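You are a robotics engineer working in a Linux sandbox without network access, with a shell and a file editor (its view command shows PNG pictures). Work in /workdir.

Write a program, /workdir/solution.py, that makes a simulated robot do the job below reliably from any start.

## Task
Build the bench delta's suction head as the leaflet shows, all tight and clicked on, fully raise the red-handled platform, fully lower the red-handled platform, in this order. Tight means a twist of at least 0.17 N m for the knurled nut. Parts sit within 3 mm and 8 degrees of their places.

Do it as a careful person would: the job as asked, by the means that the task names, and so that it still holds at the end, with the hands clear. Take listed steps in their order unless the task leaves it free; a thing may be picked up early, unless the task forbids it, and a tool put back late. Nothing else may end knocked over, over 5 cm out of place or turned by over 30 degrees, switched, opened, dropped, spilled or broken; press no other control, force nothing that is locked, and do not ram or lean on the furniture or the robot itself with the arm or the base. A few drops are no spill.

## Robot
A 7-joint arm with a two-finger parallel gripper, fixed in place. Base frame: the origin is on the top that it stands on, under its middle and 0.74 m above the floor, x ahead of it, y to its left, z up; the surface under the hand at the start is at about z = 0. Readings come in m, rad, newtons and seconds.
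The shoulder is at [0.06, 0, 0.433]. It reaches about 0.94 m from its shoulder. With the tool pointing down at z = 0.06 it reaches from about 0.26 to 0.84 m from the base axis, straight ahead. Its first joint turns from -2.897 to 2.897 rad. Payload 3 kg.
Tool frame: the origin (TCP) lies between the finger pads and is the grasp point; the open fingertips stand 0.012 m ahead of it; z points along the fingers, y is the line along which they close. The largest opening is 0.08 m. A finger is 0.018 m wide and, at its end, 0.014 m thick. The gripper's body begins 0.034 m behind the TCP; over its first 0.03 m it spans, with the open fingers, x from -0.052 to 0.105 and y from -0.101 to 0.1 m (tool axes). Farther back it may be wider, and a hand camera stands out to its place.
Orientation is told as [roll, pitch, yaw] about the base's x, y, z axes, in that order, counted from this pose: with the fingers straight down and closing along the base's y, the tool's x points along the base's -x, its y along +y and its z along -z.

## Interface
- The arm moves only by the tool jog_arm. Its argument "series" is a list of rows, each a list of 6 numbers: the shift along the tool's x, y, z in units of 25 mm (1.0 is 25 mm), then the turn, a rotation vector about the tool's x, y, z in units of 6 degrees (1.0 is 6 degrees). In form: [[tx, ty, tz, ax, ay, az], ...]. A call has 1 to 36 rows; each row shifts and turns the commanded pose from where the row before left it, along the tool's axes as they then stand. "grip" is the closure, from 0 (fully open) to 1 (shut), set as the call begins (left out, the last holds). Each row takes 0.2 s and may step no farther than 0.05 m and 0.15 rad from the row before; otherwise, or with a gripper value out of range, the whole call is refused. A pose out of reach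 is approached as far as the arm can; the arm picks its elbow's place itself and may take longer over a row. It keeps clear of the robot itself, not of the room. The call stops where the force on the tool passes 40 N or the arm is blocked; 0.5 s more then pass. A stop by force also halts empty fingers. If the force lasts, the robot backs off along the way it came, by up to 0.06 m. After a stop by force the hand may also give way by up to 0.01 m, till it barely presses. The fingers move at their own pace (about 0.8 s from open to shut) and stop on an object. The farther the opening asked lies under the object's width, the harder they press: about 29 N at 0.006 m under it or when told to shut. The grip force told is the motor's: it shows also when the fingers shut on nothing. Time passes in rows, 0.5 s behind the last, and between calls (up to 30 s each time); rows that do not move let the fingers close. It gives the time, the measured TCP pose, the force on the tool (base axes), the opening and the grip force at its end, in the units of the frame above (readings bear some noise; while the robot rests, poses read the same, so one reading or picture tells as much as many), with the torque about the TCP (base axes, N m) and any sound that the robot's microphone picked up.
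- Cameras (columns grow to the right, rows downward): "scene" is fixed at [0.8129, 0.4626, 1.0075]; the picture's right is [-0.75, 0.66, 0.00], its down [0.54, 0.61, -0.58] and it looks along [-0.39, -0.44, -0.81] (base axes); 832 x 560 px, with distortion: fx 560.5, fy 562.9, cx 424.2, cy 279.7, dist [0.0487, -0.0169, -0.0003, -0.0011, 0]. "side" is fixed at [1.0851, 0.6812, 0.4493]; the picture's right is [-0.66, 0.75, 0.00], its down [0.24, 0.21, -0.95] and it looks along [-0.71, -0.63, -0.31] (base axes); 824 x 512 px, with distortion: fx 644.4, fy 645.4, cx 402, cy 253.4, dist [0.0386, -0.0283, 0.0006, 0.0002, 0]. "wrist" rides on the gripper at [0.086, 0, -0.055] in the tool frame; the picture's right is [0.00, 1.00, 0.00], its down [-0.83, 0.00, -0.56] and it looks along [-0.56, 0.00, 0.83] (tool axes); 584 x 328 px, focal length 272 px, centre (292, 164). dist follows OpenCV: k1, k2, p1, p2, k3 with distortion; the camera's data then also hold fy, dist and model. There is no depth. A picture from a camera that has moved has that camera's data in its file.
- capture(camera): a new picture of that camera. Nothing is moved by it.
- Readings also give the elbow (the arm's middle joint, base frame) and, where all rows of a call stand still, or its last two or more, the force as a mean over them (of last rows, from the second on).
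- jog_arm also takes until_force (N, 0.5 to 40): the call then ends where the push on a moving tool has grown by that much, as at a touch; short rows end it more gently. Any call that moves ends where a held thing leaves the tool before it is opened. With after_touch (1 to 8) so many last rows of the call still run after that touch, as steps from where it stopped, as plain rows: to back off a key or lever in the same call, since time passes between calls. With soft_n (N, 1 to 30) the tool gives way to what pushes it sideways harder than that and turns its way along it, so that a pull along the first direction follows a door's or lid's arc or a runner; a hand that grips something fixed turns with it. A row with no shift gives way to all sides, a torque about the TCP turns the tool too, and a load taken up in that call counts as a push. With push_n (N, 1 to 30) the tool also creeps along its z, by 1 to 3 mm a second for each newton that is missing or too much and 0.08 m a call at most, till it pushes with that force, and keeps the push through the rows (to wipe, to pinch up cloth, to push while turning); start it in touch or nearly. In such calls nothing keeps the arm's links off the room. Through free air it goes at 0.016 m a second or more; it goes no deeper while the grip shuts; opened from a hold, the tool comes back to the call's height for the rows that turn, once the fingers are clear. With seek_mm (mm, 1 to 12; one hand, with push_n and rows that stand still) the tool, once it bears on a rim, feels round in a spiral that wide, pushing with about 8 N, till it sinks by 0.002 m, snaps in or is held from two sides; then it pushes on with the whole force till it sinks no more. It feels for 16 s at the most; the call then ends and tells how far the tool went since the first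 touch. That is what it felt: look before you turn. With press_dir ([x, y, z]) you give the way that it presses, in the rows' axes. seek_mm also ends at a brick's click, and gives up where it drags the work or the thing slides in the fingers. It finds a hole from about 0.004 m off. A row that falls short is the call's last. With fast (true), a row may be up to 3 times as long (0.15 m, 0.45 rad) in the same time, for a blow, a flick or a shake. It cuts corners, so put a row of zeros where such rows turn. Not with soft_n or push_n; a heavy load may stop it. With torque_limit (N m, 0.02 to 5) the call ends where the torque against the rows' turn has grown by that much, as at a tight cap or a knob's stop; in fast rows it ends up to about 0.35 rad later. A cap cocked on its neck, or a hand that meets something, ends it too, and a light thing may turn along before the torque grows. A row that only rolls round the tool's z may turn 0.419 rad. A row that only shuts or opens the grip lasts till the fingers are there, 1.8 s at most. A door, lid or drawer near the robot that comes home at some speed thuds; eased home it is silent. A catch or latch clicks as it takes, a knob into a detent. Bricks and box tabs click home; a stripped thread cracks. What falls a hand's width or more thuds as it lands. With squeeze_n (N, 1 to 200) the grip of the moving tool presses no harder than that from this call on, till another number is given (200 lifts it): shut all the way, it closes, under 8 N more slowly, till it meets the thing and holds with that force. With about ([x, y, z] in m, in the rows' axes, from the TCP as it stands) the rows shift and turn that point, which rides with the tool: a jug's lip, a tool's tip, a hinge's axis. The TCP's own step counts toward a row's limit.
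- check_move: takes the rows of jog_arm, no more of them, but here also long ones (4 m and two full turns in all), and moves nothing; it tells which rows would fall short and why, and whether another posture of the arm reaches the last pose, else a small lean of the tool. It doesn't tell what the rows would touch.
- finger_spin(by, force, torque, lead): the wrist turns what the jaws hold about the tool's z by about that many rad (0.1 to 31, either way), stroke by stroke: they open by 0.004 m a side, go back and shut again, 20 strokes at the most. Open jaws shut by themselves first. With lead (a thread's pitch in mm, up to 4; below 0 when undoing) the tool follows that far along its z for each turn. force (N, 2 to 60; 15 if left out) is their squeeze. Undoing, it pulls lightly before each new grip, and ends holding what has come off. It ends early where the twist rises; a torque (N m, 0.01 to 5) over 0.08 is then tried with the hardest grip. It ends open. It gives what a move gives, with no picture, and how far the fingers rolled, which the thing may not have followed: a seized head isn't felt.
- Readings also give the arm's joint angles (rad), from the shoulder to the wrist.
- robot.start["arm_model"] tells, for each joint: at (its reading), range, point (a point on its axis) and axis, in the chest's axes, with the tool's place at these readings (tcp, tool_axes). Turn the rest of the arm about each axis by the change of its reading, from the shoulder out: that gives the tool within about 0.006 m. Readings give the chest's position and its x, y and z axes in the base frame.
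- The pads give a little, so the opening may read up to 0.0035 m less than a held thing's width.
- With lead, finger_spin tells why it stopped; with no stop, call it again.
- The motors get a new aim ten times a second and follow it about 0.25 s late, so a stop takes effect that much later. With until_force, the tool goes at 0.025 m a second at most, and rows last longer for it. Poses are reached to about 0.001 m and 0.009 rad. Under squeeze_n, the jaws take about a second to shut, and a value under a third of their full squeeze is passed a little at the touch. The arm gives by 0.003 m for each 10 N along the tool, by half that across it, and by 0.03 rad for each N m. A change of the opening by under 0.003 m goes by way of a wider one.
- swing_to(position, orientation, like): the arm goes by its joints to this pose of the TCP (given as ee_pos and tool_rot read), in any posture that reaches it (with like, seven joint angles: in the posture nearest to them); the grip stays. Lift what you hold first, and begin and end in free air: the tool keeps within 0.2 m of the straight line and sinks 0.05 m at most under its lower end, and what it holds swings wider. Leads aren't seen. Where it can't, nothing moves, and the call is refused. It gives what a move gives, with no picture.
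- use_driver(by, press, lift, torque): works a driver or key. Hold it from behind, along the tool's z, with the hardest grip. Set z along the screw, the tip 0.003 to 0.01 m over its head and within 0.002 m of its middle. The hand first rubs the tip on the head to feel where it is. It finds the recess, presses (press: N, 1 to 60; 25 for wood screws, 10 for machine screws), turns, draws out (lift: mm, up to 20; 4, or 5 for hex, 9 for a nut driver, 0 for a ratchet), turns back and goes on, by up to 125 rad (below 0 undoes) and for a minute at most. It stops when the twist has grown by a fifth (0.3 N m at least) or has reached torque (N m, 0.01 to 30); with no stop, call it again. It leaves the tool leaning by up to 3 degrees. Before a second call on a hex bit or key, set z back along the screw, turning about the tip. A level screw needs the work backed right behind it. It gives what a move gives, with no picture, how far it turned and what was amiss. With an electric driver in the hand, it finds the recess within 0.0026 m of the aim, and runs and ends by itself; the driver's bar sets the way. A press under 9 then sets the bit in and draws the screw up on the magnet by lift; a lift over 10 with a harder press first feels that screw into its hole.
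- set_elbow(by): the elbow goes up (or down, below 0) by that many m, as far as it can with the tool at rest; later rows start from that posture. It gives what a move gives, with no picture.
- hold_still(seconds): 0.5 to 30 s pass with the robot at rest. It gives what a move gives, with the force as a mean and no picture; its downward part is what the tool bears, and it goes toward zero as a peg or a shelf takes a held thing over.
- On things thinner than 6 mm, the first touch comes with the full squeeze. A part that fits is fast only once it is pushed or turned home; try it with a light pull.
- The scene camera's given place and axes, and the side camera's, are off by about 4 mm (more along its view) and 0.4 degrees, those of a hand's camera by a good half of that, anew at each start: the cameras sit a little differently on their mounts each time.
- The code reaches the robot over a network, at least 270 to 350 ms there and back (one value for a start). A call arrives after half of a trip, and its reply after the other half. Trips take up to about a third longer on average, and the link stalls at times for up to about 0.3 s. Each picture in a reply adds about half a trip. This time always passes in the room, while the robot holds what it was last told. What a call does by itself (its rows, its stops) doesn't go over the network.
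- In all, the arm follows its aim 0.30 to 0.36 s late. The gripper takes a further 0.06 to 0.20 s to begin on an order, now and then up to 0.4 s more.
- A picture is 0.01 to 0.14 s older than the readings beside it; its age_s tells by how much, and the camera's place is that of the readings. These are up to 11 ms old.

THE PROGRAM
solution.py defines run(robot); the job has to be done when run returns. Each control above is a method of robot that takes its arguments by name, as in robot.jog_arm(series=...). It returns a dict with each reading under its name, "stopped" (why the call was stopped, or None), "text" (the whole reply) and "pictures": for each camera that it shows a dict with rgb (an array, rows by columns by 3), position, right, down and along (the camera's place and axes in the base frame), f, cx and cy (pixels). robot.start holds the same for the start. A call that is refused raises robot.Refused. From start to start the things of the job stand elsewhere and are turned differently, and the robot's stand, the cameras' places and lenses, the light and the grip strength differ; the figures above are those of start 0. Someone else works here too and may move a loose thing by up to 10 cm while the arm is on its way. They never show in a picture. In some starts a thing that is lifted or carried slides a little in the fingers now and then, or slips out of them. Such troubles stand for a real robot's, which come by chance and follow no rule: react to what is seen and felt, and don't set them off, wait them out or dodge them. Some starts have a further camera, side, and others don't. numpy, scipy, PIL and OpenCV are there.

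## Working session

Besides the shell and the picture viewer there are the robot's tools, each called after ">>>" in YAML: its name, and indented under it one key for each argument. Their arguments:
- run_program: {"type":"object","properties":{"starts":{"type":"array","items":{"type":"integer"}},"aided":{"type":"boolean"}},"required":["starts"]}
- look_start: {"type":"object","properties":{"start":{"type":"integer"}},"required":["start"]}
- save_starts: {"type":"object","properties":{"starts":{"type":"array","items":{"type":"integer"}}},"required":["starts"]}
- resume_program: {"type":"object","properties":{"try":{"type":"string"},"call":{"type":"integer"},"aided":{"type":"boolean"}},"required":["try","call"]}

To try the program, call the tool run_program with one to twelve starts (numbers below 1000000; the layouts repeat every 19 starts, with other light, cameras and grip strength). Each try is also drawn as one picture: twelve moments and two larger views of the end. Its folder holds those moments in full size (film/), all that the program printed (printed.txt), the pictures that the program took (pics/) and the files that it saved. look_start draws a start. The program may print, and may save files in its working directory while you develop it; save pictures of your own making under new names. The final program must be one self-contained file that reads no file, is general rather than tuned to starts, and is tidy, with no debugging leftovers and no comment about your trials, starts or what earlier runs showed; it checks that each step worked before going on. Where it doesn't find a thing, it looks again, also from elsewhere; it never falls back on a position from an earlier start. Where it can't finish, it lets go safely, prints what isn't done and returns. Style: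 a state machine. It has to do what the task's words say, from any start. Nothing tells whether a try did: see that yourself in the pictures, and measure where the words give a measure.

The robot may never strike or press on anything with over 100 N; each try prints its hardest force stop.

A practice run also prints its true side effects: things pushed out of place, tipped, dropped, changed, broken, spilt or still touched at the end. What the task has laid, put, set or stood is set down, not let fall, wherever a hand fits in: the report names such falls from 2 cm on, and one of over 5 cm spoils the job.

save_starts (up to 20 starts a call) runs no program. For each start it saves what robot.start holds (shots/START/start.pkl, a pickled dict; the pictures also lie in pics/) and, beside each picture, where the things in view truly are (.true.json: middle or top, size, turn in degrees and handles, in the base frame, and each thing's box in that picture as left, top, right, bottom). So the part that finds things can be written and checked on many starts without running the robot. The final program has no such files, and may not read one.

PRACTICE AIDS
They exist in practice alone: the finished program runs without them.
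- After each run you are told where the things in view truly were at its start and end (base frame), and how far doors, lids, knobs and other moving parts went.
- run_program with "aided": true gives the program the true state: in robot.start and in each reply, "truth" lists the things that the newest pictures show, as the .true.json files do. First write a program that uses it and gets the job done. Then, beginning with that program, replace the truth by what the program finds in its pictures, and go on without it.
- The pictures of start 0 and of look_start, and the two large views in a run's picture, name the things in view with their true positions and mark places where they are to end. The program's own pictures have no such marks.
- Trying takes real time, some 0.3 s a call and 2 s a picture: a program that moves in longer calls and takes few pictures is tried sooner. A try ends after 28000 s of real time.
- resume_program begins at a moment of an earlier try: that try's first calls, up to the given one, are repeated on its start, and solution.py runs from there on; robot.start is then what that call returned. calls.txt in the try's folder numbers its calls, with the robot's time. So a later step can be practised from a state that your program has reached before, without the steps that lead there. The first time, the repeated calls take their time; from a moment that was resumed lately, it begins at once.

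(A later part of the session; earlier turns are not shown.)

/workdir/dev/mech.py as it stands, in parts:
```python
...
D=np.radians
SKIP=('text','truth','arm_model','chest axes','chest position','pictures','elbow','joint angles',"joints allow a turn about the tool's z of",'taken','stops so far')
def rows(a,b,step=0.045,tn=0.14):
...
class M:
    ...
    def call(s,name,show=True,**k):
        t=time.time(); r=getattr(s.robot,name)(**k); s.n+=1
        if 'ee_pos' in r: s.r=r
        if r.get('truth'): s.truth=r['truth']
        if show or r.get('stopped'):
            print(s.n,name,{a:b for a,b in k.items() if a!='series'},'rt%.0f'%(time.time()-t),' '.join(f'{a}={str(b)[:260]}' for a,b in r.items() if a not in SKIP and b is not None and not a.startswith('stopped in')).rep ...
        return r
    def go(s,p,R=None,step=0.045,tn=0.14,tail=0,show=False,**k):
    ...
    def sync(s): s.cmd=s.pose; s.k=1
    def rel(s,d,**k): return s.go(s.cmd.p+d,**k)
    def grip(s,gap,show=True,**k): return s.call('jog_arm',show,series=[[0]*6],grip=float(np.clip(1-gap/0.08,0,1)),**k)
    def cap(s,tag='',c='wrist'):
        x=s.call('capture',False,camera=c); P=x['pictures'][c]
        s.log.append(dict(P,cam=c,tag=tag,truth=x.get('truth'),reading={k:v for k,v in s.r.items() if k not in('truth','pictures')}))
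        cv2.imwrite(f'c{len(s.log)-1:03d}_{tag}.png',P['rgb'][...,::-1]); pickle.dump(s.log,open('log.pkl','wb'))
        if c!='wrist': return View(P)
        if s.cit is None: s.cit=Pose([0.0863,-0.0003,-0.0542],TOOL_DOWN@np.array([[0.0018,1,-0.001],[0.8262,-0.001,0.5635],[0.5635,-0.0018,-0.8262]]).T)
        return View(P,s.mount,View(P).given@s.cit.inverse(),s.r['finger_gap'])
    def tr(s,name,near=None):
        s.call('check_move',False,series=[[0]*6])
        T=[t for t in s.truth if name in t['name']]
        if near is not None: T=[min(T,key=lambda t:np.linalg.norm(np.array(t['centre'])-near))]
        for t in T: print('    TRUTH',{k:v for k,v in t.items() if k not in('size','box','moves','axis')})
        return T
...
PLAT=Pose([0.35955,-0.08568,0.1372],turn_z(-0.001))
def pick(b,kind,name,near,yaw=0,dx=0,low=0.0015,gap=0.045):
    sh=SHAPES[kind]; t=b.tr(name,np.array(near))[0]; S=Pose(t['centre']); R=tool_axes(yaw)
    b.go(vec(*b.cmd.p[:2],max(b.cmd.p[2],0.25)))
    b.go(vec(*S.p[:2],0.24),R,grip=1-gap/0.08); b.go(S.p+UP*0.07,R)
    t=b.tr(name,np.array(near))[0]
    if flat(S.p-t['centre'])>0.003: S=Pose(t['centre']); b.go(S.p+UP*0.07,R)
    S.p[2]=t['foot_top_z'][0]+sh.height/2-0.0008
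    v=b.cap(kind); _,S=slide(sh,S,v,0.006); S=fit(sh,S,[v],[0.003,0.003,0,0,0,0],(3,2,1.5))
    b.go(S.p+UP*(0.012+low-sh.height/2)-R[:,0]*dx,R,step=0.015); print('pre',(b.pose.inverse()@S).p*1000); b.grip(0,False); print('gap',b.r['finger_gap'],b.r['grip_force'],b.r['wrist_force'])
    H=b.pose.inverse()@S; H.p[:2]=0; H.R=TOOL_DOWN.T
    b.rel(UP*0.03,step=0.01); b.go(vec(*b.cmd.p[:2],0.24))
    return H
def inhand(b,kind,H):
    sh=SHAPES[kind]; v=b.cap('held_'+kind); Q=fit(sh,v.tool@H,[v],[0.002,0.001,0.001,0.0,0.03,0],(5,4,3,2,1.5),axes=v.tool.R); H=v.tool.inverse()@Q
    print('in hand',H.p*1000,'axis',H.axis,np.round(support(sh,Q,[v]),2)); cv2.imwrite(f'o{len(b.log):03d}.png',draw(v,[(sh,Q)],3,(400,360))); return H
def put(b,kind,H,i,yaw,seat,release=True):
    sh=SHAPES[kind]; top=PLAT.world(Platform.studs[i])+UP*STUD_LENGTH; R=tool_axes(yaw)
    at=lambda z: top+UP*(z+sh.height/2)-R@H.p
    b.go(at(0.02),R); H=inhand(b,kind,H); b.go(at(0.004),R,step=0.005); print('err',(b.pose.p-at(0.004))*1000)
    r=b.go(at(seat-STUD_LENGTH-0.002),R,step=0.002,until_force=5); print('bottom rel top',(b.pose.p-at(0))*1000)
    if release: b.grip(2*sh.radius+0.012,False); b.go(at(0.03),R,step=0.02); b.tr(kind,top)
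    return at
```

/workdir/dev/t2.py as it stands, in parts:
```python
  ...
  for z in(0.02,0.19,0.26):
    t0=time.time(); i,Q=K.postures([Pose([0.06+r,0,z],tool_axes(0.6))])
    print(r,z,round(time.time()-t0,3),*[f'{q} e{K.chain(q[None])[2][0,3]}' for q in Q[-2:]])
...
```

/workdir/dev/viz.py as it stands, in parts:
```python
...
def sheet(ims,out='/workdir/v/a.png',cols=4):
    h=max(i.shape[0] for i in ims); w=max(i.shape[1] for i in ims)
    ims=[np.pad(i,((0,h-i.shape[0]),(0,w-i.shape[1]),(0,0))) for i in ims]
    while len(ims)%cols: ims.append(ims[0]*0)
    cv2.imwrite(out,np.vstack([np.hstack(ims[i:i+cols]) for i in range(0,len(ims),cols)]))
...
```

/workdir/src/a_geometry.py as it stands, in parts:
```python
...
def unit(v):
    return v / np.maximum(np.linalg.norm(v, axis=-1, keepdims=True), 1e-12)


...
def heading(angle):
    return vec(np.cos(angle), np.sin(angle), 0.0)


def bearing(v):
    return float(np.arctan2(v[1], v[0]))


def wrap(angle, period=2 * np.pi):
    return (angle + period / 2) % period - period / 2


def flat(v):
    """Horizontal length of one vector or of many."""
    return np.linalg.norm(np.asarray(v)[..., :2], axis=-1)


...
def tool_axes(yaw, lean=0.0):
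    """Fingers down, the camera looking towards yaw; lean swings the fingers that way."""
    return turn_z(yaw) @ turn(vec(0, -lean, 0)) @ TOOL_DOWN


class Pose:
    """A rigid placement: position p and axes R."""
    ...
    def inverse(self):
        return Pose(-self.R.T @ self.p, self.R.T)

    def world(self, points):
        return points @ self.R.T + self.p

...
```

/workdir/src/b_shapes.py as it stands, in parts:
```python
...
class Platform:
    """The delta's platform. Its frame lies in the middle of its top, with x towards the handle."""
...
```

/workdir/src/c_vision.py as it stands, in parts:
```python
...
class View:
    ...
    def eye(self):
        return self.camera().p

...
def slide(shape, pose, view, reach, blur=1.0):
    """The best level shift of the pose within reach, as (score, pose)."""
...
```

```bash
cd /workdir; cp src/d_kinematics.py dev/kin_numeric_old.py; cat > src/d_kinematics.py <<'E'
from c_vision import *  #dev

# ---------------------------------------------------------------- kinematics


def dots(a, b):
    return np.sum(a * b, axis=-1)


def spun(v, axis, angle):
    """Vectors turned about a unit axis; all arguments may be stacks."""
    c, s = np.cos(angle)[..., None], np.sin(angle)[..., None]
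    return v * c + np.cross(axis, v) * s + axis * dots(axis, v)[..., None] * (1 - c)


def angle_about(axis, a, b):
    """The turn about a unit axis that takes the direction of a to that of b."""
    return np.arctan2(dots(axis, np.cross(a, b)), dots(a, b) - dots(axis, a) * dots(axis, b))


def triad(a, b):
    normal = unit(np.cross(a, b))
    return np.stack([a, normal, np.cross(a, normal)], axis=-1)


class Kinematics:
    """The arm's joints as robot.start describes them. All methods work on many postures at once."""

    def __init__(self, start):
        model = start["arm_model"]
        chest = Pose(start["chest position"], np.array(start["chest axes"]).T)
        self.at = np.array(model["at"])
        self.low, self.high = np.array(model["range"]).T
        self.points = chest.world(np.array(model["point"]))
        self.axes = unit(np.array(model["axis"]) @ chest.R.T)
        self.skews = np.cross(np.eye(3), self.axes[:, None])
        self.tool = chest @ Pose(model["tcp"], np.array(model["tool_axes"]).T)
        self.shoulder = self.points[0]

    def chain(self, q):
        """Tool positions, tool axes, and a point and the axis of every joint."""
        n = len(q)
        R, p = np.tile(np.eye(3), (n, 1, 1)), np.zeros((n, 3))
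        points, axes = np.empty((n, 7, 3)), np.empty((n, 7, 3))
        for i, K in enumerate(self.skews):
            a = (q[:, i] - self.at[i])[:, None, None]
            points[:, i], axes[:, i] = R @ self.points[i] + p, R @ self.axes[i]
            R = R @ (np.eye(3) + np.sin(a) * K + (1 - np.cos(a)) * (K @ K))
            p = points[:, i] - R @ self.points[i]
        return R @ self.tool.p + p, R @ self.tool.R, points, axes

    def pose(self, q):
        p, R, _, _ = self.chain(np.array([q]))
        return Pose(p[0], R[0])

    def room(self, q):
        """How far each joint is from its nearer limit."""
        return np.minimum(q - self.low, self.high - q)

    def postures(self, goal):
        """The joint angles that reach a pose, for many angles of the last joint and four branches.

        The same row holds the same branch for every pose; it is NaN where the arm can't reach.
        """
        a, shoulder, elbow, wrist = self.axes, self.shoulder, self.points[3], self.points[4]
        rolls = np.arange(self.low[6], self.high[6], 0.06)
        t7 = np.repeat(rolls, 4) - self.at[6]
        swivel, mirror = np.tile([1, 1, -1, -1], len(rolls)), np.tile([1, -1, 1, -1], len(rolls))
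        move = goal @ self.tool.inverse()
        arm = move.world(self.points[6] + spun(wrist - self.points[6], a[6], -t7)) - shoulder
        hinge = spun(a[5], a[6], -t7) @ move.R.T
        upper, lower = shoulder - elbow, wrist - elbow
        with np.errstate(invalid="ignore", divide="ignore"):
            inner = np.arccos((upper @ upper + lower @ lower - dots(arm, arm))
                              / (2 * np.linalg.norm(upper) * np.linalg.norm(lower)))
            t4 = angle_about(a[3], lower, upper) - inner
            chord, forearm = unit(spun(lower, a[3], t4) - upper), spun(a[4], a[3], t4)
            across = unit(np.cross(hinge, arm))
            toward = np.cross(across, hinge)
            share = dots(chord, forearm) / dots(toward, unit(arm))
            aimed = toward * share[:, None] + across * (swivel * np.sqrt(1 - share ** 2))[:, None]
        R = triad(unit(arm), aimed) @ triad(chord, forearm).transpose(0, 2, 1)
        pointing = R @ a[2]
        pitch = unit(np.cross(a[0], pointing)) * mirror[:, None]
        t1 = angle_about(a[0], a[1], pitch)
        t2 = angle_about(pitch, spun(a[2], a[0], t1), pointing)
        t3 = angle_about(pointing, pitch, R @ a[1])
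        t5 = angle_about(aimed, (R @ spun(a[5], a[3], t4)[..., None])[..., 0], hinge)
        t6 = angle_about(hinge, aimed, spun(a[4], a[6], -t7) @ move.R.T)
        middle = (self.low + self.high) / 2
        q = middle + wrap(np.column_stack([t1, t2, t3, t4, t5, t6, t7]) + self.at - middle)
        q[~(self.room(q) > 0).all(axis=1)] = np.nan
        return q
E
cat > dev/t4.py <<'E'
import sys,pickle,time; sys.path.insert(0,'/workdir/src')
from d_kinematics import *
np.set_printoptions(precision=2,suppress=True,linewidth=170)
K=Kinematics(pickle.load(open('/workdir/shots/0/start.pkl','rb')))
for r in (0.2,0.237,0.26,0.28,0.3,0.33,0.4,0.6,0.75):
  for z in (0.02,0.15,0.2,0.26,0.3):
    best=None
    for yaw in np.radians([0,90,180,270]):
        g=Pose([0.06+r,0,z],tool_axes(yaw)); t=time.time(); q=K.postures(g); t=time.time()-t
        q=q[~np.isnan(q[:,0])]
        if not len(q): continue
        p,R,pts,ax=K.chain(q); err=np.abs(p-g.p).max(); er=np.abs(R-g.R).max()
        room=K.room(q); c=(0.02/np.maximum(room,1e-3)).sum(1)+(0.76-pts[:,3,2])*3*(r<0.5)+0.1*abs(q[:,2])
        i=c.argmin()
        if best is None or c[i]<best[0]: best=(c[i],q[i],pts[i,3],np.degrees(yaw),err,er,room[i].min())
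    print(r,z,None if best is None else ('%.2f'%best[0],best[1],best[2],int(best[3]),'%.4f %.4f room %.2f'%best[4:]))
print(t)
E
python dev/t4.py
```

```text
0.2 0.02 ('0.65', array([-0.57,  0.73,  0.23,  2.66, -2.57,  0.28, -0.95]), array([ 0.3 , -0.13,  0.62]), 180, '0.0001 0.0001 room 0.29')
0.2 0.15 ('0.38', array([ 0.21,  0.2 , -0.45,  2.84, -2.48, -0.14, -0.89]), array([ 0.2 , -0.01,  0.73]), 180, '0.0001 0.0001 room 0.19')
0.2 0.2 ('0.52', array([ 1.72, -0.2 , -1.5 ,  2.86,  2.53, -0.36, -0.77]), array([ 0.15, -0.05,  0.74]), 270, '0.0001 0.0001 room 0.18')
0.2 0.26 ('1.29', array([-0.88, -0.27,  0.73,  2.82, -2.8 , -0.55, -2.03]), array([0.09, 0.05, 0.75]), 270, '0.0001 0.0001 room 0.03')
0.2 0.3 None
0.237 0.02 ('0.61', array([-0.48,  0.72,  0.18,  2.58, -2.47,  0.2 , -1.01]), array([ 0.31, -0.11,  0.62]), 180, '0.0001 0.0001 room 0.40')
0.237 0.15 ('0.39', array([-0.33,  0.27,  0.54,  2.73,  2.45, -0.22, -0.71]), array([ 0.22, -0.01,  0.72]), 270, '0.0001 0.0001 room 0.30')
0.237 0.2 ('0.48', array([-1.05,  0.21,  1.22,  2.73,  2.59, -0.39, -0.89]), array([ 0.17, -0.04,  0.74]), 270, '0.0001 0.0001 room 0.19')
0.237 0.26 ('1.98', array([-1.18, -0.19,  1.06,  2.7 , -2.82, -0.56, -1.97]), array([0.12, 0.05, 0.75]), 270, '0.0001 0.0001 room 0.02')
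0.237 0.3 None
0.26 0.02 ('0.60', array([ 0.41,  0.72, -0.14,  2.53,  2.4 ,  0.14, -0.53]), array([0.31, 0.1 , 0.62]), 270, '0.0001 0.0001 room 0.46')
0.26 0.15 ('0.41', array([-0.36,  0.32,  0.54,  2.65,  2.48, -0.27, -0.77]), array([ 0.23, -0.02,  0.71]), 270, '0.0001 0.0001 room 0.31')
0.26 0.2 ('0.49', array([-0.87,  0.24,  1.02,  2.65,  2.62, -0.41, -0.95]), array([ 0.19, -0.04,  0.73]), 270, '0.0001 0.0001 room 0.16')
0.26 0.26 ('2.73', array([-0.99, -1.6 ,  1.42,  3.02,  1.42,  1.62, -2.45]), array([-0.04,  0.31,  0.44]), 90, '0.0001 0.0001 room 0.01')
0.26 0.3 ('1.62', array([-0.96, -1.44,  1.19,  3.  ,  1.17,  1.5 , -0.83]), array([-0.06,  0.3 ,  0.5 ]), 0, '0.0001 0.0001 room 0.03')
0.28 0.02 ('0.59', array([-0.38,  0.73,  0.11,  2.49, -2.3 ,  0.1 , -1.13]), array([ 0.32, -0.09,  0.61]), 180, '0.0001 0.0001 room 0.55')
0.28 0.15 ('0.43', array([ 0.38,  0.36, -0.54,  2.59, -2.49, -0.3 , -0.77]), array([0.24, 0.03, 0.7 ]), 180, '0.0001 0.0001 room 0.27')
0.28 0.2 ('0.52', array([ 0.76,  0.27, -0.89,  2.58, -2.64, -0.44, -0.59]), array([0.2 , 0.04, 0.72]), 180, '0.0001 0.0001 room 0.14')
0.28 0.26 ('1.06', array([-0.93, -1.02,  1.24,  2.99,  1.16,  1.08, -0.77]), array([-0.03,  0.25,  0.62]), 0, '0.0001 0.0001 room 0.05')
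0.28 0.3 ('0.93', array([-0.79, -0.99,  0.99,  2.99,  0.92,  1.08, -0.65]), array([-0.06,  0.22,  0.64]), 0, '0.0001 0.0001 room 0.05')
0.3 0.02 ('0.59', array([ 0.34,  0.73, -0.08,  2.45,  2.19,  0.07, -0.35]), array([0.32, 0.08, 0.61]), 270, '0.0001 0.0001 room 0.59')
0.3 0.15 ('0.40', array([ 0.93,  0.19, -0.66,  2.92,  0.99,  0.14, -0.71]), array([0.17, 0.07, 0.73]), 0, '0.0001 0.0001 room 0.12')
0.3 0.2 ('0.55', array([ 1.1 , -0.4 , -1.4 ,  2.95, -1.02,  0.47, -0.89]), array([ 0.08, -0.14,  0.73]), 90, '0.0001 0.0001 room 0.08')
0.3 0.26 ('0.63', array([-0.8 , -0.66,  1.03,  2.97,  0.87,  0.76, -0.59]), array([-0.  ,  0.16,  0.71]), 0, '0.0001 0.0001 room 0.07')
0.3 0.3 ('0.57', array([-0.55, -0.68,  0.69,  2.97,  0.58,  0.82, -0.41]), array([-0.04,  0.12,  0.72]), 0, '0.0001 0.0001 room 0.07')
0.33 0.02 ('0.58', array([ 0.25,  0.74, -0.01,  2.41,  1.99,  0.01, -0.17]), array([0.32, 0.07, 0.61]), 270, '0.0001 0.0001 room 0.58')
0.33 0.15 ('0.31', array([-0.02,  0.15,  0.01,  2.91, -0.02,  0.08,  0.01]), array([ 0.19, -0.  ,  0.73]), 0, '0.0001 0.0001 room 0.13')
0.33 0.2 ('0.30', array([ 0.06, -0.08, -0.07,  2.94, -0.02,  0.27,  0.01]), array([ 0.12, -0.  ,  0.75]), 0, '0.0001 0.0001 room 0.09')
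0.33 0.26 ('0.27', array([ 0.02, -0.32, -0.03,  2.94, -0.02,  0.52,  0.01]), array([ 0.04, -0.  ,  0.76]), 0, '0.0001 0.0001 room 0.10')
0.33 0.3 ('0.25', array([ 0.02, -0.45, -0.03,  2.91, -0.02,  0.68,  0.01]), array([-0.  , -0.  ,  0.75]), 0, '0.0001 0.0001 room 0.12')
0.4 0.02 ('0.56', array([-0.  ,  0.72, -0.  ,  2.53, -0.02, -0.1 ,  0.01]), array([ 0.33, -0.  ,  0.62]), 0, '0.0001 0.0001 room 0.47')
0.4 0.15 ('0.26', array([-0.02,  0.25,  0.01,  2.7 , -0.02,  0.19,  0.01]), array([ 0.22, -0.  ,  0.72]), 0, '0.0001 0.0001 room 0.34')
0.4 0.2 ('0.19', array([-0.08,  0.08,  0.08,  2.73, -0.02,  0.34,  0.01]), array([ 0.17, -0.  ,  0.74]), 0, '0.0001 0.0001 room 0.31')
0.4 0.26 ('0.14', array([ 0.08, -0.11, -0.08,  2.72, -0.02,  0.53,  0.01]), array([ 0.11, -0.  ,  0.76]), 0, '0.0001 0.0001 room 0.31')
0.4 0.3 ('0.13', array([ 0.05, -0.22, -0.05,  2.7 , -0.02,  0.66,  0.01]), array([ 0.07, -0.  ,  0.76]), 0, '0.0001 0.0001 room 0.34')
0.6 0.02 ('0.09', array([-0.01,  0.92,  0.01,  1.87, -0.02,  0.35,  0.01]), array([ 0.36, -0.  ,  0.56]), 0, '0.0001 0.0001 room 0.81')
0.6 0.15 ('0.09', array([-0.02,  0.6 ,  0.02,  2.01, -0.02,  0.53,  0.01]), array([ 0.31, -0.  ,  0.65]), 0, '0.0001 0.0001 room 1.03')
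0.6 0.2 ('0.09', array([-0.02,  0.49,  0.02,  2.03, -0.02,  0.62,  0.01]), array([ 0.28, -0.  ,  0.67]), 0, '0.0001 0.0001 room 1.01')
0.6 0.26 ('0.08', array([-0.03,  0.38,  0.03,  2.03, -0.02,  0.74,  0.01]), array([ 0.25, -0.  ,  0.7 ]), 0, '0.0001 0.0001 room 1.01')
0.6 0.3 ('0.08', array([-0.04,  0.31,  0.04,  2.01, -0.02,  0.82,  0.01]), array([ 0.23, -0.  ,  0.71]), 0, '0.0001 0.0001 room 1.03')
0.75 0.02 ('0.12', array([-0.01,  1.32,  0.02,  1.01, -0.03,  0.81,  0.01]), array([ 0.39, -0.  ,  0.43]), 0, '0.0001 0.0001 room 0.41')
0.75 0.15 ('0.09', array([-0.02,  1.  ,  0.02,  1.24, -0.03,  0.89,  0.01]), array([ 0.37, -0.  ,  0.53]), 0, '0.0001 0.0001 room 0.72')
0.75 0.2 ('0.09', array([-0.02,  0.91,  0.03,  1.27, -0.03,  0.96,  0.01]), array([ 0.36, -0.  ,  0.56]), 0, '0.0001 0.0001 room 0.81')
0.75 0.26 ('0.09', array([-0.02,  0.82,  0.03,  1.27, -0.03,  1.05,  0.01]), array([ 0.35, -0.  ,  0.59]), 0, '0.0001 0.0001 room 0.90')
0.75 0.3 ('0.08', array([-0.02,  0.78,  0.03,  1.24, -0.03,  1.12,  0.01]), array([ 0.34, -0.  ,  0.6 ]), 0, '0.0001 0.0001 room 0.95')
0.005251646041870117
```

```bash
cd /workdir; cat >> dev/mech.py <<'E'

from d_kinematics import *
def euler(R): return [float(v) for v in Rotation.from_matrix(R@TOOL_DOWN.T).as_euler('xyz')]
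def best_q(K,goals,q0=None):
    Q=np.array([K.postures(g) for g in goals]); ok=~np.isnan(Q).any(axis=(0,2)); 
    if not ok.any(): return None,1e9
    Q=Q[:,ok]; q=Q[0]; pts=K.chain(q)[2]
    c=(0.02/np.maximum(K.room(Q),1e-3)).sum(2).max(0)+3*(pts[:,3,2].max()-pts[:,3,2])+0.15*abs(q[:,2])+abs(Q[0]-Q[-1]).max(1)*0.3+0.05*abs(q[:,4])
    if q0 is not None: c+=0.03*abs(q-q0).max(1)
    i=c.argmin(); return q[i],c[i]
def swing(b,q,show=True):
    g=b.K.pose(q); t0=b.r['time_s']
    try: r=b.call('swing_to',False,position=[float(v) for v in g.p],orientation=euler(g.R),like=[float(v) for v in q])
    except b.robot.Refused as e: print('REFUSED',e); return False
    b.cmd=g; b.k=1
    if show: print('swing dt %.1f'%(r['time_s']-t0),'q',np.round(q,2),'dq',np.round(np.array(r['joint angles'])-q,2),'dp',np.round((b.pose.p-g.p)*1000,1),r['stopped'] or '')
    return True
E
cat > solution.py <<'E'
import sys; sys.path.insert(0,'/workdir/dev')
from mech import *
def run(robot):
    b=M(robot); b.K=K=Kinematics(robot.start)
    def to(p,yaws,low=0.04,lean=0):
        c=[best_q(K,[Pose(p,tool_axes(y,lean)),Pose(vec(*p)-UP*low,tool_axes(y,lean))],np.array(b.r['joint angles'])) for y in D(yaws)]
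        q=min(c,key=lambda x:x[1])[0]; swing(b,q); return q
    def J(): print('   q',b.r['joint angles'],b.r['time_s'],b.r['ee_pos'],b.r['tool_rot'],[k for k in b.r if 'reach' in k])
    to((0.5,0.2,0.25),[0]); print(b.r['text'])
    to((0.5,-0.2,0.3),[90])
    to((0.3,0.3,0.25),[45])
    az=0.9; p=vec(0.06,0,0)+0.237*heading(az)
    q=to((*p[:2],0.235),np.arange(0,360,20),0.06); b.cap('flip','scene')
    b.rel(-UP*0.06,step=0.01); J(); b.rel(UP*0.06,step=0.01); J()
    b.rel(-UP*0.04,step=0.01); J()
    b.grip(0.03)
    try: b.call('finger_spin',by=6.0,lead=2.0); print(b.r['text']); J()
    except robot.Refused as e: print(e)
    b.sync(); b.rel(UP*0.04,step=0.01); J()
    to((0.5,0.2,0.25),[0])
    q=np.array(b.r['joint angles']); q[1]-=0.2; swing(b,q)
    q[6]+=2.0; swing(b,q); q[6]-=5.0; swing(b,q); q[0]-=1.5; swing(b,q)
    q[0]+=2.3; swing(b,q)
    q[2]+=0.3; q[0]-=0.3; swing(b,q)
    q[6]+=0.01; swing(b,q)
E
```

```text
(no output)
```

>>> run_program:
  starts: [0]
  aided: true

```text
start 0: the program ran to its end; ended at 60 s after 19 calls; force stops 0; side effects: none; picture: runs/010_start0/film.png
truly, at the start (base frame, m): bench delta middle [0.36, -0.085, 0.035], turned 90.0 degrees; star gasket middle [0.449, -0.375, 0.023], turned 89.0 degrees; star manifold middle [0.314, -0.412, 0.014], turned 68.0 degrees; brass filter middle [0.284, 0.16, 0.015], turned 33.0 degrees; brass filter middle [0.338, 0.284, 0.007], turned -101.0 degrees; brass filter middle [0.273, 0.264, 0.015], turned -37.0 degrees; blue ejector middle [0.19, 0.319, 0.007], turned -118.0 degrees; knurled nut middle [0.504, 0.017, 0.007], turned -147.0 degrees; knurled nut middle [0.544, 0.333, 0.007], turned -57.0 degrees; knurled nut middle [0.267, 0.203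, 0.015], turned 126.0 degrees; knurled nut middle [0.543, 0.172, 0.007], turned -101.0 degrees; small suction cup middle [0.546, 0.257, 0.014], turned 3.0 degrees; small suction cup middle [0.394, 0.167, 0.022], turned 32.0 degrees; small suction cup middle [0.349, 0.334, 0.014], turned -5.0 degrees; white muffler middle [0.501, 0.161, 0.019], turned 149.0 degrees; red-handled platform middle [0.373, -0.085, 0.137], slid to 0.0001 (shut 0.0, open 0.06)
truly, at the end (base frame, m): bench delta middle [0.36, -0.085, 0.035], turned 90.0 degrees; star gasket middle [0.449, -0.375, 0.023], turned 89.0 degrees; star manifold middle [0.314, -0.412, 0.014], turned 68.0 degrees; brass filter middle [0.284, 0.16, 0.015], turned 33.0 degrees; brass filter middle [0.338, 0.284, 0.007], turned -101.0 degrees; brass filter middle [0.273, 0.264, 0.015], turned -37.0 degrees; blue ejector middle [0.19, 0.319, 0.007], turned -118.0 degrees; knurled nut middle [0.504, 0.017, 0.007], turned -147.0 degrees; knurled nut middle [0.544, 0.333, 0.007], turned -57.0 degrees; knurled nut middle [0.267, 0.203, 0.015], turned 126.0 degrees; knurled nut middle [0.543, 0.172, 0.007], turned -101.0 degrees; small suction cup middle [0.546, 0.257, 0.014], turned 3.0 degrees; small suction cup middle [0.394, 0.167, 0.022], turned 32.0 degrees; small suction cup middle [0.349, 0.334, 0.014], turned -5.0 degrees; white muffler middle [0.501, 0.161, 0.019], turned 149.0 degrees; red-handled platform middle [0.373, -0.085, 0.137], slid to 0.0001 (shut 0.0, open 0.06)
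truly, parts that move: red-handled platform slides from 0 (shut) to 60 (open) mm: 0.1 at the start, 0.1 to 0.1 on the way, 0.1 at the end
079, 0.1844, 0.1751] [0.0, -0.002, -2.095] []
   q [-0.712, -0.272, 1.424, 2.737, -2.573, -0.517, -0.848] 22.1 [0.2078, 0.1851, 0.234] [-0.002, -0.002, -2.095] []
   q [-1.145, -0.274, 1.84, 2.761, -2.414, -0.401, -1.03] 24.1 [0.2058, 0.186, 0.1947] [0.0, -0.002, -2.095] []
9 jog_arm {'grip': 0.625} rt2 time_s=26.1 ee_pos=[0.2058, 0.1861, 0.1945] tool_rot=[0.0, -0.002, -2.095] F=[0.1, -0.5, -0.2] mean force=[-0.07, 0.11, -0.19] torque=[0.02, 0.02, 0.01] gap=0.03 grip_force=0.0
10 finger_spin {'by': 6.0, 'lead': 2.0} rt3 stopped=the jaws are shut, and hold nothing time_s=29.9 ee_pos=[0.2058, 0.1861, 0.1944] tool_rot=[0.0, -0.002, -2.095] F=[-0.8, -0.5, 0.6] mean force=[0.06, 0.02, 0.05] torque=[0.03, -0.01, -0.02] gap=0.0001 grip_force=9.7 fingers rolled=0.0 strokes=0
time_s: 29.9
ee_pos: [0.2058, 0.1861, 0.1944]
tool_rot: [0.0, -0.002, -2.095]
wrist_force: [-0.8, -0.5, 0.6]
mean force: [0.06, 0.02, 0.05]
torque: [0.03, -0.01, -0.02]
finger_gap: 0.0001
grip_force: 9.7
joint angles: [-1.15, -0.274, 1.843, 2.761, -2.412, -0.401, -1.033]
elbow: [0.089, 0.131, 0.7312]
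chest position: [0.0, 0.0001, 0.4329]
chest axes: [[1.0, 0.0, 0.0], [0.0, 1.0, 0.0], [0.0, 0.0, 1.0]]
fingers rolled: 0.0
strokes: 0
stopped: the jaws are shut, and hold nothing
   q [-1.15, -0.274, 1.843, 2.761, -2.412, -0.401, -1.033] 29.9 [0.2058, 0.1861, 0.1944] [0.0, -0.002, -2.095] []
   q [-0.688, -0.272, 1.415, 2.738, -2.574, -0.517, -0.834] 32.0 [0.2045, 0.1864, 0.2343] [0.0, 0.0, -2.095] []
swing dt 4.7 q [ 0.39  0.12  0.04  2.46 -0.01  0.57  0.43] dq [-0.03  0.    0.03 -0.   -0.01  0.    0.01] dp [ 0.2 -0.1  0.1] 
swing dt 1.6 q [ 0.36 -0.08  0.06  2.45 -0.02  0.57  0.44] dq [-0.01  0.    0.01 -0.   -0.01  0.    0.  ] dp [ 0.3 -0.3  0.2] 
swing dt 3.7 q [ 0.36 -0.08  0.06  2.45 -0.02  0.57  2.44] dq [-1.52 -1.05  1.34 -0.11  1.3   0.66 -0.82] dp [-0.  -0.5 -0.1] 
swing dt 6.7 q [ 0.36 -0.08  0.06  2.45 -0.02  0.57 -2.56] dq [-0.08 -0.    0.09  0.    0.01  0.   -0.01] dp [-0.   0.   0.4] 
swing dt 3.6 q [-1.14 -0.08  0.06  2.45 -0.02  0.57 -2.56] dq [ 0.13  0.   -0.14  0.   -0.01  0.    0.  ] dp [-0.1  0.   0.3] 
swing dt 4.8 q [ 1.16 -0.08  0.06  2.45 -0.02  0.57 -2.56] dq [-0.08 -0.    0.08 -0.    0.    0.01  0.  ] dp [-0.3 -0.4  0.3] 
swing dt 1.7 q [ 0.86 -0.08  0.36  2.45 -0.02  0.57 -2.56] dq [ 0.02  0.   -0.02  0.   -0.01 -0.01  0.01] dp [-0.2 -0.   0.1] 
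swing dt 1.2 q [ 0.86 -0.08  0.36  2.45 -0.02  0.57 -2.55] dq [ 0.02  0.   -0.02  0.   -0.01 -0.01  0.01] dp [-0.2 -0.   0.1]
```

```bash
cd /workdir; head -30 runs/010_start0/printed.txt | cut -c1-250
```

```text
swing dt 2.2 q [ 0.39  0.12  0.04  2.46 -0.01  0.57  0.43] dq [ 0.02  0.   -0.02 -0.    0.01  0.   -0.  ] dp [0.  0.2 0.1] 
time_s: 2.2
ee_pos: [0.5, 0.2002, 0.2501]
tool_rot: [0.0, 0.002, 0.0]
wrist_force: [-0.1, -0.2, 0.3]
torque: [-0.01, 0.01, 0.0]
finger_gap: 0.08
grip_force: 0.1
joint angles: [0.407, 0.12, 0.019, 2.454, -0.002, 0.567, 0.428]
elbow: [0.1688, 0.0502, 0.7386]
chest position: [0.0, 0.0001, 0.4329]
chest axes: [[1.0, -0.0001, 0.0], [0.0001, 1.0, 0.0], [0.0, 0.0, 1.0]]
swing dt 5.0 q [-1.95  0.25  1.52  2.42 -0.37  0.74 -1.73] dq [-0.    0.02  0.   -0.   -0.02  0.01  0.02] dp [ 0.2 -0.4  0.2] 
swing dt 4.2 q [-0.16 -0.26  1.15  2.76  0.48  0.55 -0.23] dq [ 0.01  0.   -0.01  0.   -0.01 -0.    0.01] dp [0.2 0.  0.1] 
swing dt 5.5 q [-0.69 -0.24  1.42  2.73 -2.64 -0.51 -0.77] dq [-0.01 -0.01  0.    0.    0.02 -0.01 -0.03] dp [-0.2 -0.1 -0. ] 
   q [-1.368, -0.291, 2.026, 2.782, -2.281, -0.347, -1.203] 19.9 [0.2079, 0.1844, 0.1751] [0.0, -0.002, -2.095] []
   q [-0.712, -0.272, 1.424, 2.737, -2.573, -0.517, -0.848] 22.1 [0.2078, 0.1851, 0.234] [-0.002, -0.002, -2.095] []
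   q [-1.145, -0.274, 1.84, 2.761, -2.414, -0.401, -1.03] 24.1 [0.2058, 0.186, 0.1947] [0.0, -0.002, -2.095] []
9 jog_arm {'grip': 0.625} rt2 time_s=26.1 ee_pos=[0.2058, 0.1861, 0.1945] tool_rot=[0.0, -0.002, -2.095] F=[0.1, -0.5, -0.2] mean force=[-0.07, 0.11, -0.19] torque=[0.02, 0.02, 0.01] gap=0.03 grip_force=0.0
10 finger_spin {'by': 6.0, 'lead': 2.0} rt3 stopped=the jaws are shut, and hold nothing time_s=29.9 ee_pos=[0.2058, 0.1861, 0.1944] tool_rot=[0.0, -0.002, -2.095] F=[-0.8, -0.5, 0.6] mean force=[0.06, 0.02, 0.05] torque=[0.03, -0.01, -0.02] gap=0.000
time_s: 29.9
ee_pos: [0.2058, 0.1861, 0.1944]
tool_rot: [0.0, -0.002, -2.095]
wrist_force: [-0.8, -0.5, 0.6]
mean force: [0.06, 0.02, 0.05]
torque: [0.03, -0.01, -0.02]
finger_gap: 0.0001
grip_force: 9.7
joint angles: [-1.15, -0.274, 1.843, 2.761, -2.412, -0.401, -1.033]
elbow: [0.089, 0.131, 0.7312]
```

View /workdir/runs/010_start0/c000_flip.png

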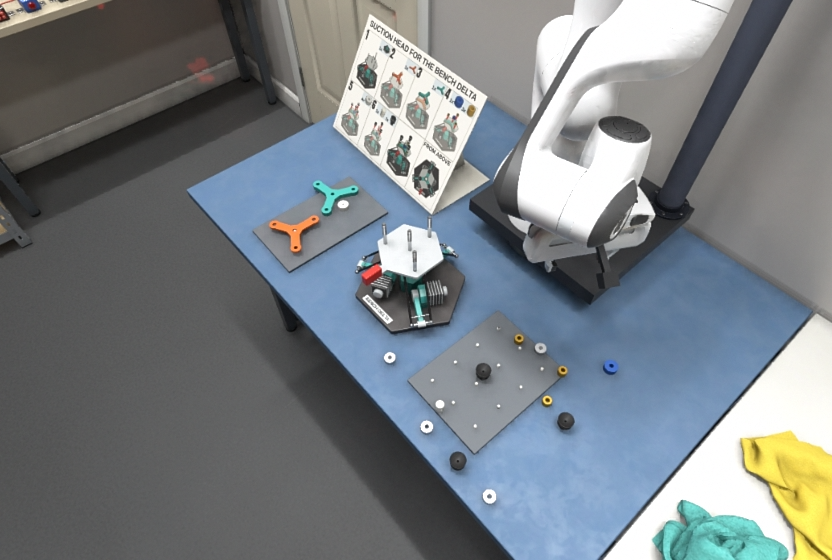

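```bash
cd /workdir; cat >> dev/mech.py <<'E'

def best_q(K,goals,q0=None):
    Q=np.array([K.postures(g) for g in goals]); ok=~np.isnan(Q).any(axis=(0,2)); 
    if not ok.any(): return None,1e9
    Q=Q[:,ok]; q=Q[0]; pts=K.chain(q)[2]
    side=np.cross(unit((goals[0].p-K.shoulder)*vec(1,1,0)),UP); el=pts[:,3]-K.shoulder
    c=(0.02/np.maximum(K.room(Q),1e-3)).sum(2).max(0)+3*abs(el@side)+3*np.maximum(0,-el[:,2])+0.1*abs(q[:,2])+abs(Q[0]-Q[-1]).max(1)*0.2+0.08*abs(q[:,4])+0.3*(abs(q[:,6]+0.785)>2.0)
    if q0 is not None: c+=0.03*abs(q-q0).max(1)
    i=c.argmin(); return q[i],c[i]
def to(b,p,yaws=np.arange(0,360,20),low=0.04,lean=0,off=np.zeros(3),show=False):
    c=[best_q(b.K,[Pose(p-R@off,R),Pose(p-R@off-UP*low,R)],np.array(b.r['joint angles'])) for R in [tool_axes(y,lean) for y in D(yaws)]]
    q=min(c,key=lambda x:x[1])[0]; swing(b,q,show); return q
def raise_(b,z=0.33):
    q=np.array(b.r['joint angles'])
    if b.cmd.p[2]<z-0.02:
        p=b.cmd.p.copy(); d=(p-b.K.shoulder)*vec(1,1,0); p=b.K.shoulder*vec(1,1,0)+unit(d)*max(flat(d),0.34); p[2]=z
        Q=b.K.postures(Pose(p,b.cmd.R)); Q=Q[~np.isnan(Q[:,0])]
        swing(b,Q[np.linalg.norm(Q-q,axis=1).argmin()],False)
def over(b,p,z=0.33):
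    d=(vec(*p)-b.K.shoulder)*vec(1,1,0); p=b.K.shoulder*vec(1,1,0)+unit(d)*max(flat(d),0.34); p[2]=z; to(b,p,[np.degrees(bearing(d))+45],0)
def pick(b,kind,name,near,yaws,dx=0,low=0.0015,gap=0.045):
    sh=SHAPES[kind]; raise_(b); b.grip(gap,False); over(b,near); t=b.tr(name,np.array(near))[0]; S=Pose(t['centre'])
    to(b,S.p+UP*0.07,yaws,0.07); R=b.cmd.R
    t=b.tr(name,np.array(near))[0]
    if flat(S.p-t['centre'])>0.003: S=Pose(t['centre']); b.go(S.p+UP*0.07,R)
    S.p[2]=t['foot_top_z'][0]+sh.height/2-0.0008
    v=b.cap(kind); _,S=slide(sh,S,v,0.006); S=fit(sh,S,[v],[0.003,0.003,0,0,0,0],(3,2,1.5))
    b.go(S.p+UP*(0.012+low-sh.height/2)-R[:,0]*dx,R,step=0.015); print('pre',(b.pose.inverse()@S).p*1000); b.grip(0,False); print('gap',b.r['finger_gap'],b.r['grip_force'],b.r['wrist_force'])
    H=b.pose.inverse()@S; H.p[:2]=0; H.R=TOOL_DOWN.T
    b.rel(UP*0.06,step=0.015)
    return H
def put(b,kind,H,i,seat,release=True,hover=0.02):
    sh=SHAPES[kind]; top=PLAT.world(Platform.studs[i])+UP*STUD_LENGTH
    raise_(b); over(b,top); q=to(b,top+UP*(hover+sh.height/2),low=0.05,off=H.p,show=True); R=b.cmd.R
    at=lambda z: top+UP*(z+sh.height/2)-R@H.p
    H=inhand(b,kind,H); b.go(at(0.004),R,step=0.005); print('err',(b.pose.p-at(0.004))*1000)
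    r=b.go(at(seat-STUD_LENGTH-0.002),R,step=0.002,until_force=5); print('bottom rel top',(b.pose.p-at(0))*1000)
    if release: b.grip(2*sh.radius+0.012,False); b.go(at(0.02),R,step=0.02); b.tr(kind,top)
    return at
E
cat > solution.py <<'E'
import sys; sys.path.insert(0,'/workdir/dev')
from mech import *
def run(robot):
    b=M(robot); b.K=Kinematics(pickle.load(open('/workdir/shots/0/start.pkl','rb')))
    H=pick(b,'ejector','ejector',(0.19,0.319,0),[70,90],0.002); put(b,'ejector',H,3,0.017)
    for i,(p,dx) in enumerate([((0.284,0.16,0),0.0015),((0.338,0.284,0),-0.0015),((0.273,0.264,0),0)]):
        H=pick(b,'filter','filter',p,[[90],[90],[60]][i],dx,gap=0.035); put(b,'filter',H,i,0.017)
    H=pick(b,'nut','nut',(0.544,0.333,0),[60],0.0015); at=put(b,'nut',H,3,0.05,False)
    b.cap('nut_on'); b.tr('nut',PLAT.p)
    b.call('hold_still',seconds=0.5)
E
```

```text
(no output)
```

>>> resume_program:
  try: "008_start0"
  call: 45
  aided: true

```text
start 0: the program ran to its end; ended at 245 s after 95 calls; force stops 1, the hardest at 40 N; side effects: head nut is still touched; picture: runs/011_start0/film.png
truly, at the start (base frame, m): bench delta middle [0.36, -0.085, 0.035], turned 90.0 degrees; star gasket middle [0.449, -0.375, 0.023], turned 89.0 degrees; star manifold middle [0.314, -0.412, 0.014], turned 68.0 degrees; brass filter middle [0.284, 0.16, 0.015], turned 33.0 degrees; brass filter middle [0.338, 0.284, 0.007], turned -101.0 degrees; brass filter middle [0.273, 0.264, 0.015], turned -37.0 degrees; blue ejector middle [0.19, 0.319, 0.007], turned -118.0 degrees; knurled nut middle [0.504, 0.017, 0.007], turned -147.0 degrees; knurled nut middle [0.544, 0.333, 0.007], turned -57.0 degrees; knurled nut middle [0.267, 0.203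, 0.015], turned 126.0 degrees; knurled nut middle [0.543, 0.172, 0.007], turned -101.0 degrees; small suction cup middle [0.546, 0.257, 0.014], turned 3.0 degrees; small suction cup middle [0.394, 0.167, 0.022], turned 32.0 degrees; small suction cup middle [0.349, 0.334, 0.014], turned -5.0 degrees; white muffler middle [0.501, 0.161, 0.019], turned 149.0 degrees; red-handled platform middle [0.373, -0.085, 0.137], slid to 0.0001 (shut 0.0, open 0.06)
truly, at the end (base frame, m): bench delta middle [0.36, -0.085, 0.035], turned 90.0 degrees; star gasket middle [0.366, -0.096, 0.141], turned -150.0 degrees; star manifold middle [0.367, -0.097, 0.149], turned -150.0 degrees; brass filter middle [0.383, -0.043, 0.197], turned -6.0 degrees; brass filter middle [0.307, -0.085, 0.162], turned -167.0 degrees; brass filter middle [0.386, -0.13, 0.162], turned -83.0 degrees; blue ejector middle [0.19, 0.321, 0.007], turned -128.0 degrees; knurled nut middle [0.504, 0.017, 0.007], turned -147.0 degrees; knurled nut middle [0.358, -0.086, 0.203], turned -112.0 degrees; knurled nut middle [0.267, 0.203, 0.015], turned 126.0 degrees; knurled nut middle [0.543, 0.172, 0.007], turned -101.0 degrees; small suction cup middle [0.546, 0.257, 0.014], turned 3.0 degrees; small suction cup middle [0.394, 0.167, 0.022], turned 32.0 degrees; small suction cup middle [0.349, 0.334, 0.014], turned -5.0 degrees; white muffler middle [0.501, 0.161, 0.019], turned 149.0 degrees; red-handled platform middle [0.373, -0.085, 0.137], slid to -0.0 (shut 0.0, open 0.06)
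truly, parts that move: red-handled platform slides from 0 (shut) to 60 (open) mm: 0.1 at the start, -0 to 0.1 on the way, -0 at the end
 gap=0.017 grip_force=29.5
bottom rel top [ -0.1172   0.0161 -41.124 ]
    TRUTH {'name': 'brass filter', 'centre': [0.307, -0.085, 0.162], 'yaw': -167.0, 'tilt': 0, 'foot_top_z': [0.155, 0.169]}
    TRUTH {'name': 'brass filter', 'centre': [0.273, 0.264, 0.015], 'yaw': -37.0, 'tilt': 0, 'foot_top_z': [0.008, 0.022]}
    TRUTH {'name': 'brass filter', 'centre': [0.273, 0.264, 0.015], 'yaw': -37.0, 'tilt': 0, 'foot_top_z': [0.008, 0.022]}
pre [-0.3828  0.3377  6.4008]
gap 0.0175 29.0 [-0.2, -1.0, 0.2]
swing dt 2.7 q [ 0.38 -0.2  -0.85  2.87 -0.36  0.42 -0.83] dq [-0.02  0.    0.02  0.    0.01 -0.   -0.01] dp [-0.2 -0.  -0.1] 
in hand [-2.3985 -0.3858  6.8576] axis [-0.0136 -0.0001 -1.    ] [0.88 0.56]
err [ 0.0803 -1.1139 -0.4575]
72 jog_arm {'until_force': 5} rt13 stopped=stopped in row 15: the force on the tool changed by as much as was asked; the commanded pose now lies on the row's line, as far along as the tool got time_s=210.4 ee_pos=[0.384, -0.1313, 0.1885] tool_rot=[-0.003, -0.002, 0.699] F=[4.0, 1.9, -1.5] torque=[-0.02, 0.0, -0.02] gap=0.0169 grip_force=29.2
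bottom rel top [  0.5803   0.6861 -20.5575]
    TRUTH {'name': 'brass filter', 'centre': [0.386, -0.13, 0.162], 'yaw': -83.0, 'tilt': 0, 'foot_top_z': [0.155, 0.169]}
    TRUTH {'name': 'knurled nut', 'centre': [0.544, 0.333, 0.007], 'yaw': -57.0, 'tilt': 0, 'foot_top_z': [0.0, 0.013]}
    TRUTH {'name': 'knurled nut', 'centre': [0.544, 0.333, 0.007], 'yaw': -57.0, 'tilt': 0, 'foot_top_z': [0.0, 0.013]}
pre [3.0154 0.2702 6.9891]
gap 0.0216 28.9 [-0.5, 0.5, -0.1]
swing dt 2.1 q [-0.29 -0.25  0.02  3.    0.01  0.39 -0.29] dq [-0.02 -0.    0.02  0.    0.02 -0.   -0.02] dp [-0.2  0.7 -0.3] 
in hand [ 0.8601 -0.376   7.2991] axis [-0.0234 -0.0001 -0.9999] [0.63 0.56]
err [-0.7099  0.2046  0.5008]
91 jog_arm {'until_force': 5} rt4 stopped=stopped in row 5: the force on the tool changed by as much as was asked; the commanded pose now lies on the row's line, as far along as the tool got time_s=242.8 ee_pos=[0.3593, -0.0856, 0.2086] tool_rot=[0.003, -0.002, 0.002] F=[-0.6, 0.1, 0.7] torque=[0.01, 0.0, 0.0] gap=0.0216 grip_force=28.9
bottom rel top [-1.1099 -0.2954 -0.3992]
    TRUTH {'name': 'knurled nut', 'centre': [0.358, -0.086, 0.203], 'yaw': -112.0, 'tilt': 0, 'foot_top_z': [0.196, 0.209]}
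94 hold_still {'seconds': 0.5} rt6 time_s=245.1 ee_pos=[0.3595, -0.0856, 0.2086] tool_rot=[0.003, -0.002, 0.002] F=[0.1, 1.1, 0.4] mean force=[-0.01, 0.2, 0.2] torque=[0.0, 0.0, 0.0] gap=0.0216 grip_force=28.6
```

```bash
cd /workdir; cut -c1-330 runs/011_start0/printed.txt | head -40; ls runs/011_start0
```

```text
    TRUTH {'name': 'blue ejector', 'centre': [0.19, 0.319, 0.007], 'yaw': -118.0, 'tilt': 0, 'foot_top_z': [0.0, 0.014]}
    TRUTH {'name': 'blue ejector', 'centre': [0.19, 0.319, 0.007], 'yaw': -118.0, 'tilt': 0, 'foot_top_z': [0.0, 0.014]}
pre [ 1.0843 -2.3193  6.8093]
gap 0.0261 29.1 [0.3, 0.1, 0.1]
11 swing_to {'position': [0.18895280896019462, 0.3202928523788532, 0.33000029282730636], 'orientation': [-0.002567669528028005, -4.331747371244532e-06, 1.2206266303202087], 'like': [1.1542597157310404, -0.4772210972185178, 0.0382276016137264, 2.837417532515374, 0.021277523327061676, 0.7812809621350052, -0.04773999999999701]} rt1
swing dt 2.1 q [-0.29 -0.25  0.02  3.    0.01  0.39 -0.29] dq [-0.03 -0.    0.03  0.    0.01 -0.   -0.01] dp [-0.4 -0.  -0.2] 
in hand [-1.4099 -0.0674  6.3121] axis [-0.0027 -0.0001 -1.0001] [0.08 0.09]
err [-0.44   -0.0868  0.6879]
16 jog_arm {'until_force': 5} rt2 stopped=stopped in row 5: the force on the tool passed its limit at 40 N (the readings are from after the stop); the commanded pose is now the measured one time_s=102.7 ee_pos=[0.3572, -0.0863, 0.2083] tool_rot=[-0.003, -0.004, 0.0] F=[0.1, -0.6, 0.7] torque=[0.01, -0.01, 0.0] gap=0.0 grip_force
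bottom rel top [-0.94   -0.6868 -0.2121]
    TRUTH {'name': 'blue ejector', 'centre': [0.19, 0.321, 0.007], 'yaw': -128.0, 'tilt': 0, 'foot_top_z': [0.0, 0.014]}
    TRUTH {'name': 'brass filter', 'centre': [0.284, 0.16, 0.015], 'yaw': 33.0, 'tilt': 0, 'foot_top_z': [0.008, 0.022]}
    TRUTH {'name': 'brass filter', 'centre': [0.284, 0.16, 0.015], 'yaw': 33.0, 'tilt': 0, 'foot_top_z': [0.008, 0.022]}
pre [0.9645 1.1285 6.0042]
gap 0.017 29.5 [-0.3, -0.1, 0.8]
swing dt 2.1 q [ 0.26 -0.22 -0.45  2.95 -0.24  0.4  -1.01] dq [-0.02  0.    0.02  0.    0.01  0.   -0.01] dp [-0.1 -0.3  0.1] 
in hand [-0.9591 -0.4194  6.6951] axis [-0.011  -0.0001 -1.0001] [0.86 0.56]
err [-0.5523 -0.7058  0.6049]
35 jog_arm {'until_force': 5} rt5 stopped=stopped in row 5: the force on the tool changed by as much as was asked; the commanded pose now lies on the row's line, as far along as the tool got time_s=134.0 ee_pos=[0.3844, -0.0415, 0.2082] tool_rot=[0.0, 0.002, 1.049] F=[0.0, 0.5, 0.4] torque=[0.01, -0.02, -0.04] gap=0.017 grip_for
bottom rel top [-0.3523 -0.2058 -0.6951]
    TRUTH {'name': 'brass filter', 'centre': [0.383, -0.043, 0.197], 'yaw': -7.0, 'tilt': 34, 'foot_top_z': [0.184, 0.21]}
    TRUTH {'name': 'brass filter', 'centre': [0.338, 0.284, 0.007], 'yaw': -101.0, 'tilt': 0, 'foot_top_z': [0.0, 0.014]}
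    TRUTH {'name': 'brass filter', 'centre': [0.338, 0.284, 0.007], 'yaw': -101.0, 'tilt': 0, 'foot_top_z': [0.0, 0.014]}
pre [-2.0342  0.8607  6.2   ]
gap 0.0171 28.9 [-0.7, 0.7, -0.4]
REFUSED it found no way there; nothing moved
in hand [-2.3987 -0.4005  7.2241] axis [-0.0145 -0.0001 -1.    ] [0.84 0.58]
err [ 0.3828 -0.5839  0.276 ]
53 jog_arm {'until_force': 5} rt17 stopped=stopped in row 24: the force on the tool changed by as much as was asked; the commanded pose now lies on the row's line, as far along as the tool got time_s=172.5 ee_pos=[0.3051, -0.0863, 0.1683] tool_rot=[0.004, 0.002, 0.452] F=[-0.3, -0.6, 0.2] torque=[-0.02, -0.02, -0.02] gap=0.017 g
bottom rel top [ -0.1172   0.0161 -41.124 ]
    TRUTH {'name': 'brass filter', 'centre': [0.307, -0.085, 0.162], 'yaw': -167.0, 'tilt': 0, 'foot_top_z': [0.155, 0.169]}
    TRUTH {'name': 'brass filter', 'centre': [0.273, 0.264, 0.015], 'yaw': -37.0, 'tilt': 0, 'foot_top_z': [0.008, 0.022]}
    TRUTH {'name': 'brass filter', 'centre': [0.273, 0.264, 0.015], 'yaw': -37.0, 'tilt': 0, 'foot_top_z': [0.008, 0.022]}
pre [-0.3828  0.3377  6.4008]
gap 0.0175 29.0 [-0.2, -1.0, 0.2]
swing dt 2.7 q [ 0.38 -0.2  -0.85  2.87 -0.36  0.42 -0.83] dq [-0.02  0.    0.02  0.    0.01 -0.   -0.01] dp [-0.2 -0.  -0.1] 
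in hand [-2.3985 -0.3858  6.8576] axis [-0.0136 -0.0001 -1.    ] [0.88 0.56]
err [ 0.0803 -1.1139 -0.4575]
72 jog_arm {'until_force': 5} rt13 stopped=stopped in row 15: the force on the tool changed by as much as was asked; the commanded pose now lies on the row's line, as far along as the tool got time_s=210.4 ee_pos=[0.384, -0.1313, 0.1885] tool_rot=[-0.003, -0.002, 0.699] F=[4.0, 1.9, -1.5] torque=[-0.02, 0.0, -0.02] gap=0.0169 gr
bottom rel top [  0.5803   0.6861 -20.5575]
c000_ejector.png
c001_held_ejector.png
c002_filter.png
c003_held_filter.png
c004_filter.png
c005_held_filter.png
c006_filter.png
c007_held_filter.png
c008_nut.png
c009_held_nut.png
c010_nut_on.png
calls.txt
film
film.png
log.pkl
o002.png
o004.png
o006.png
o008.png
o010.png
pics
printed.txt
solution.py
```

```bash
cd /workdir; grep -n "^11 swing" runs/011_start0/printed.txt | cut -c300-; sed -n 50,62p runs/011_start0/calls.txt | cut -c1-300; python - <<'E'
import sys; sys.path.insert(0,'dev')
from viz import *
sheet([cv2.imread(f'runs/011_start0/o{i:03d}.png') for i in (4,6,8,10)]+[cv2.resize(cv2.imread('runs/011_start0/c000_ejector.png'),(400,225)),cv2.resize(cv2.imread('runs/011_start0/c010_nut_on.png'),(400,225))],cols=3)
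E
```

```text
50052, -0.04773999999999701]} rt1 stopped=the held thing left the tool; the commanded pose is now the measured one time_s=92.8 ee_pos=[0.1893, 0.3205, 0.0726] tool_rot=[-0.004, 0.0, 1.22] F=[-0.9, 0.4, 0.1] torque=[0.02, 0.0, -0.04] gap=0.0 grip_force=15.9
50 84.6 s swing_to
51 85.0 s check_move
52 85.4 s capture
53 87.8 s jog_arm
54 89.8 s jog_arm
55 91.7 s jog_arm
56 92.8 s swing_to
57 96.4 s swing_to
58 98.5 s swing_to
59 98.9 s capture
60 101.0 s jog_arm
61 102.7 s jog_arm
62 104.3 s jog_arm
```

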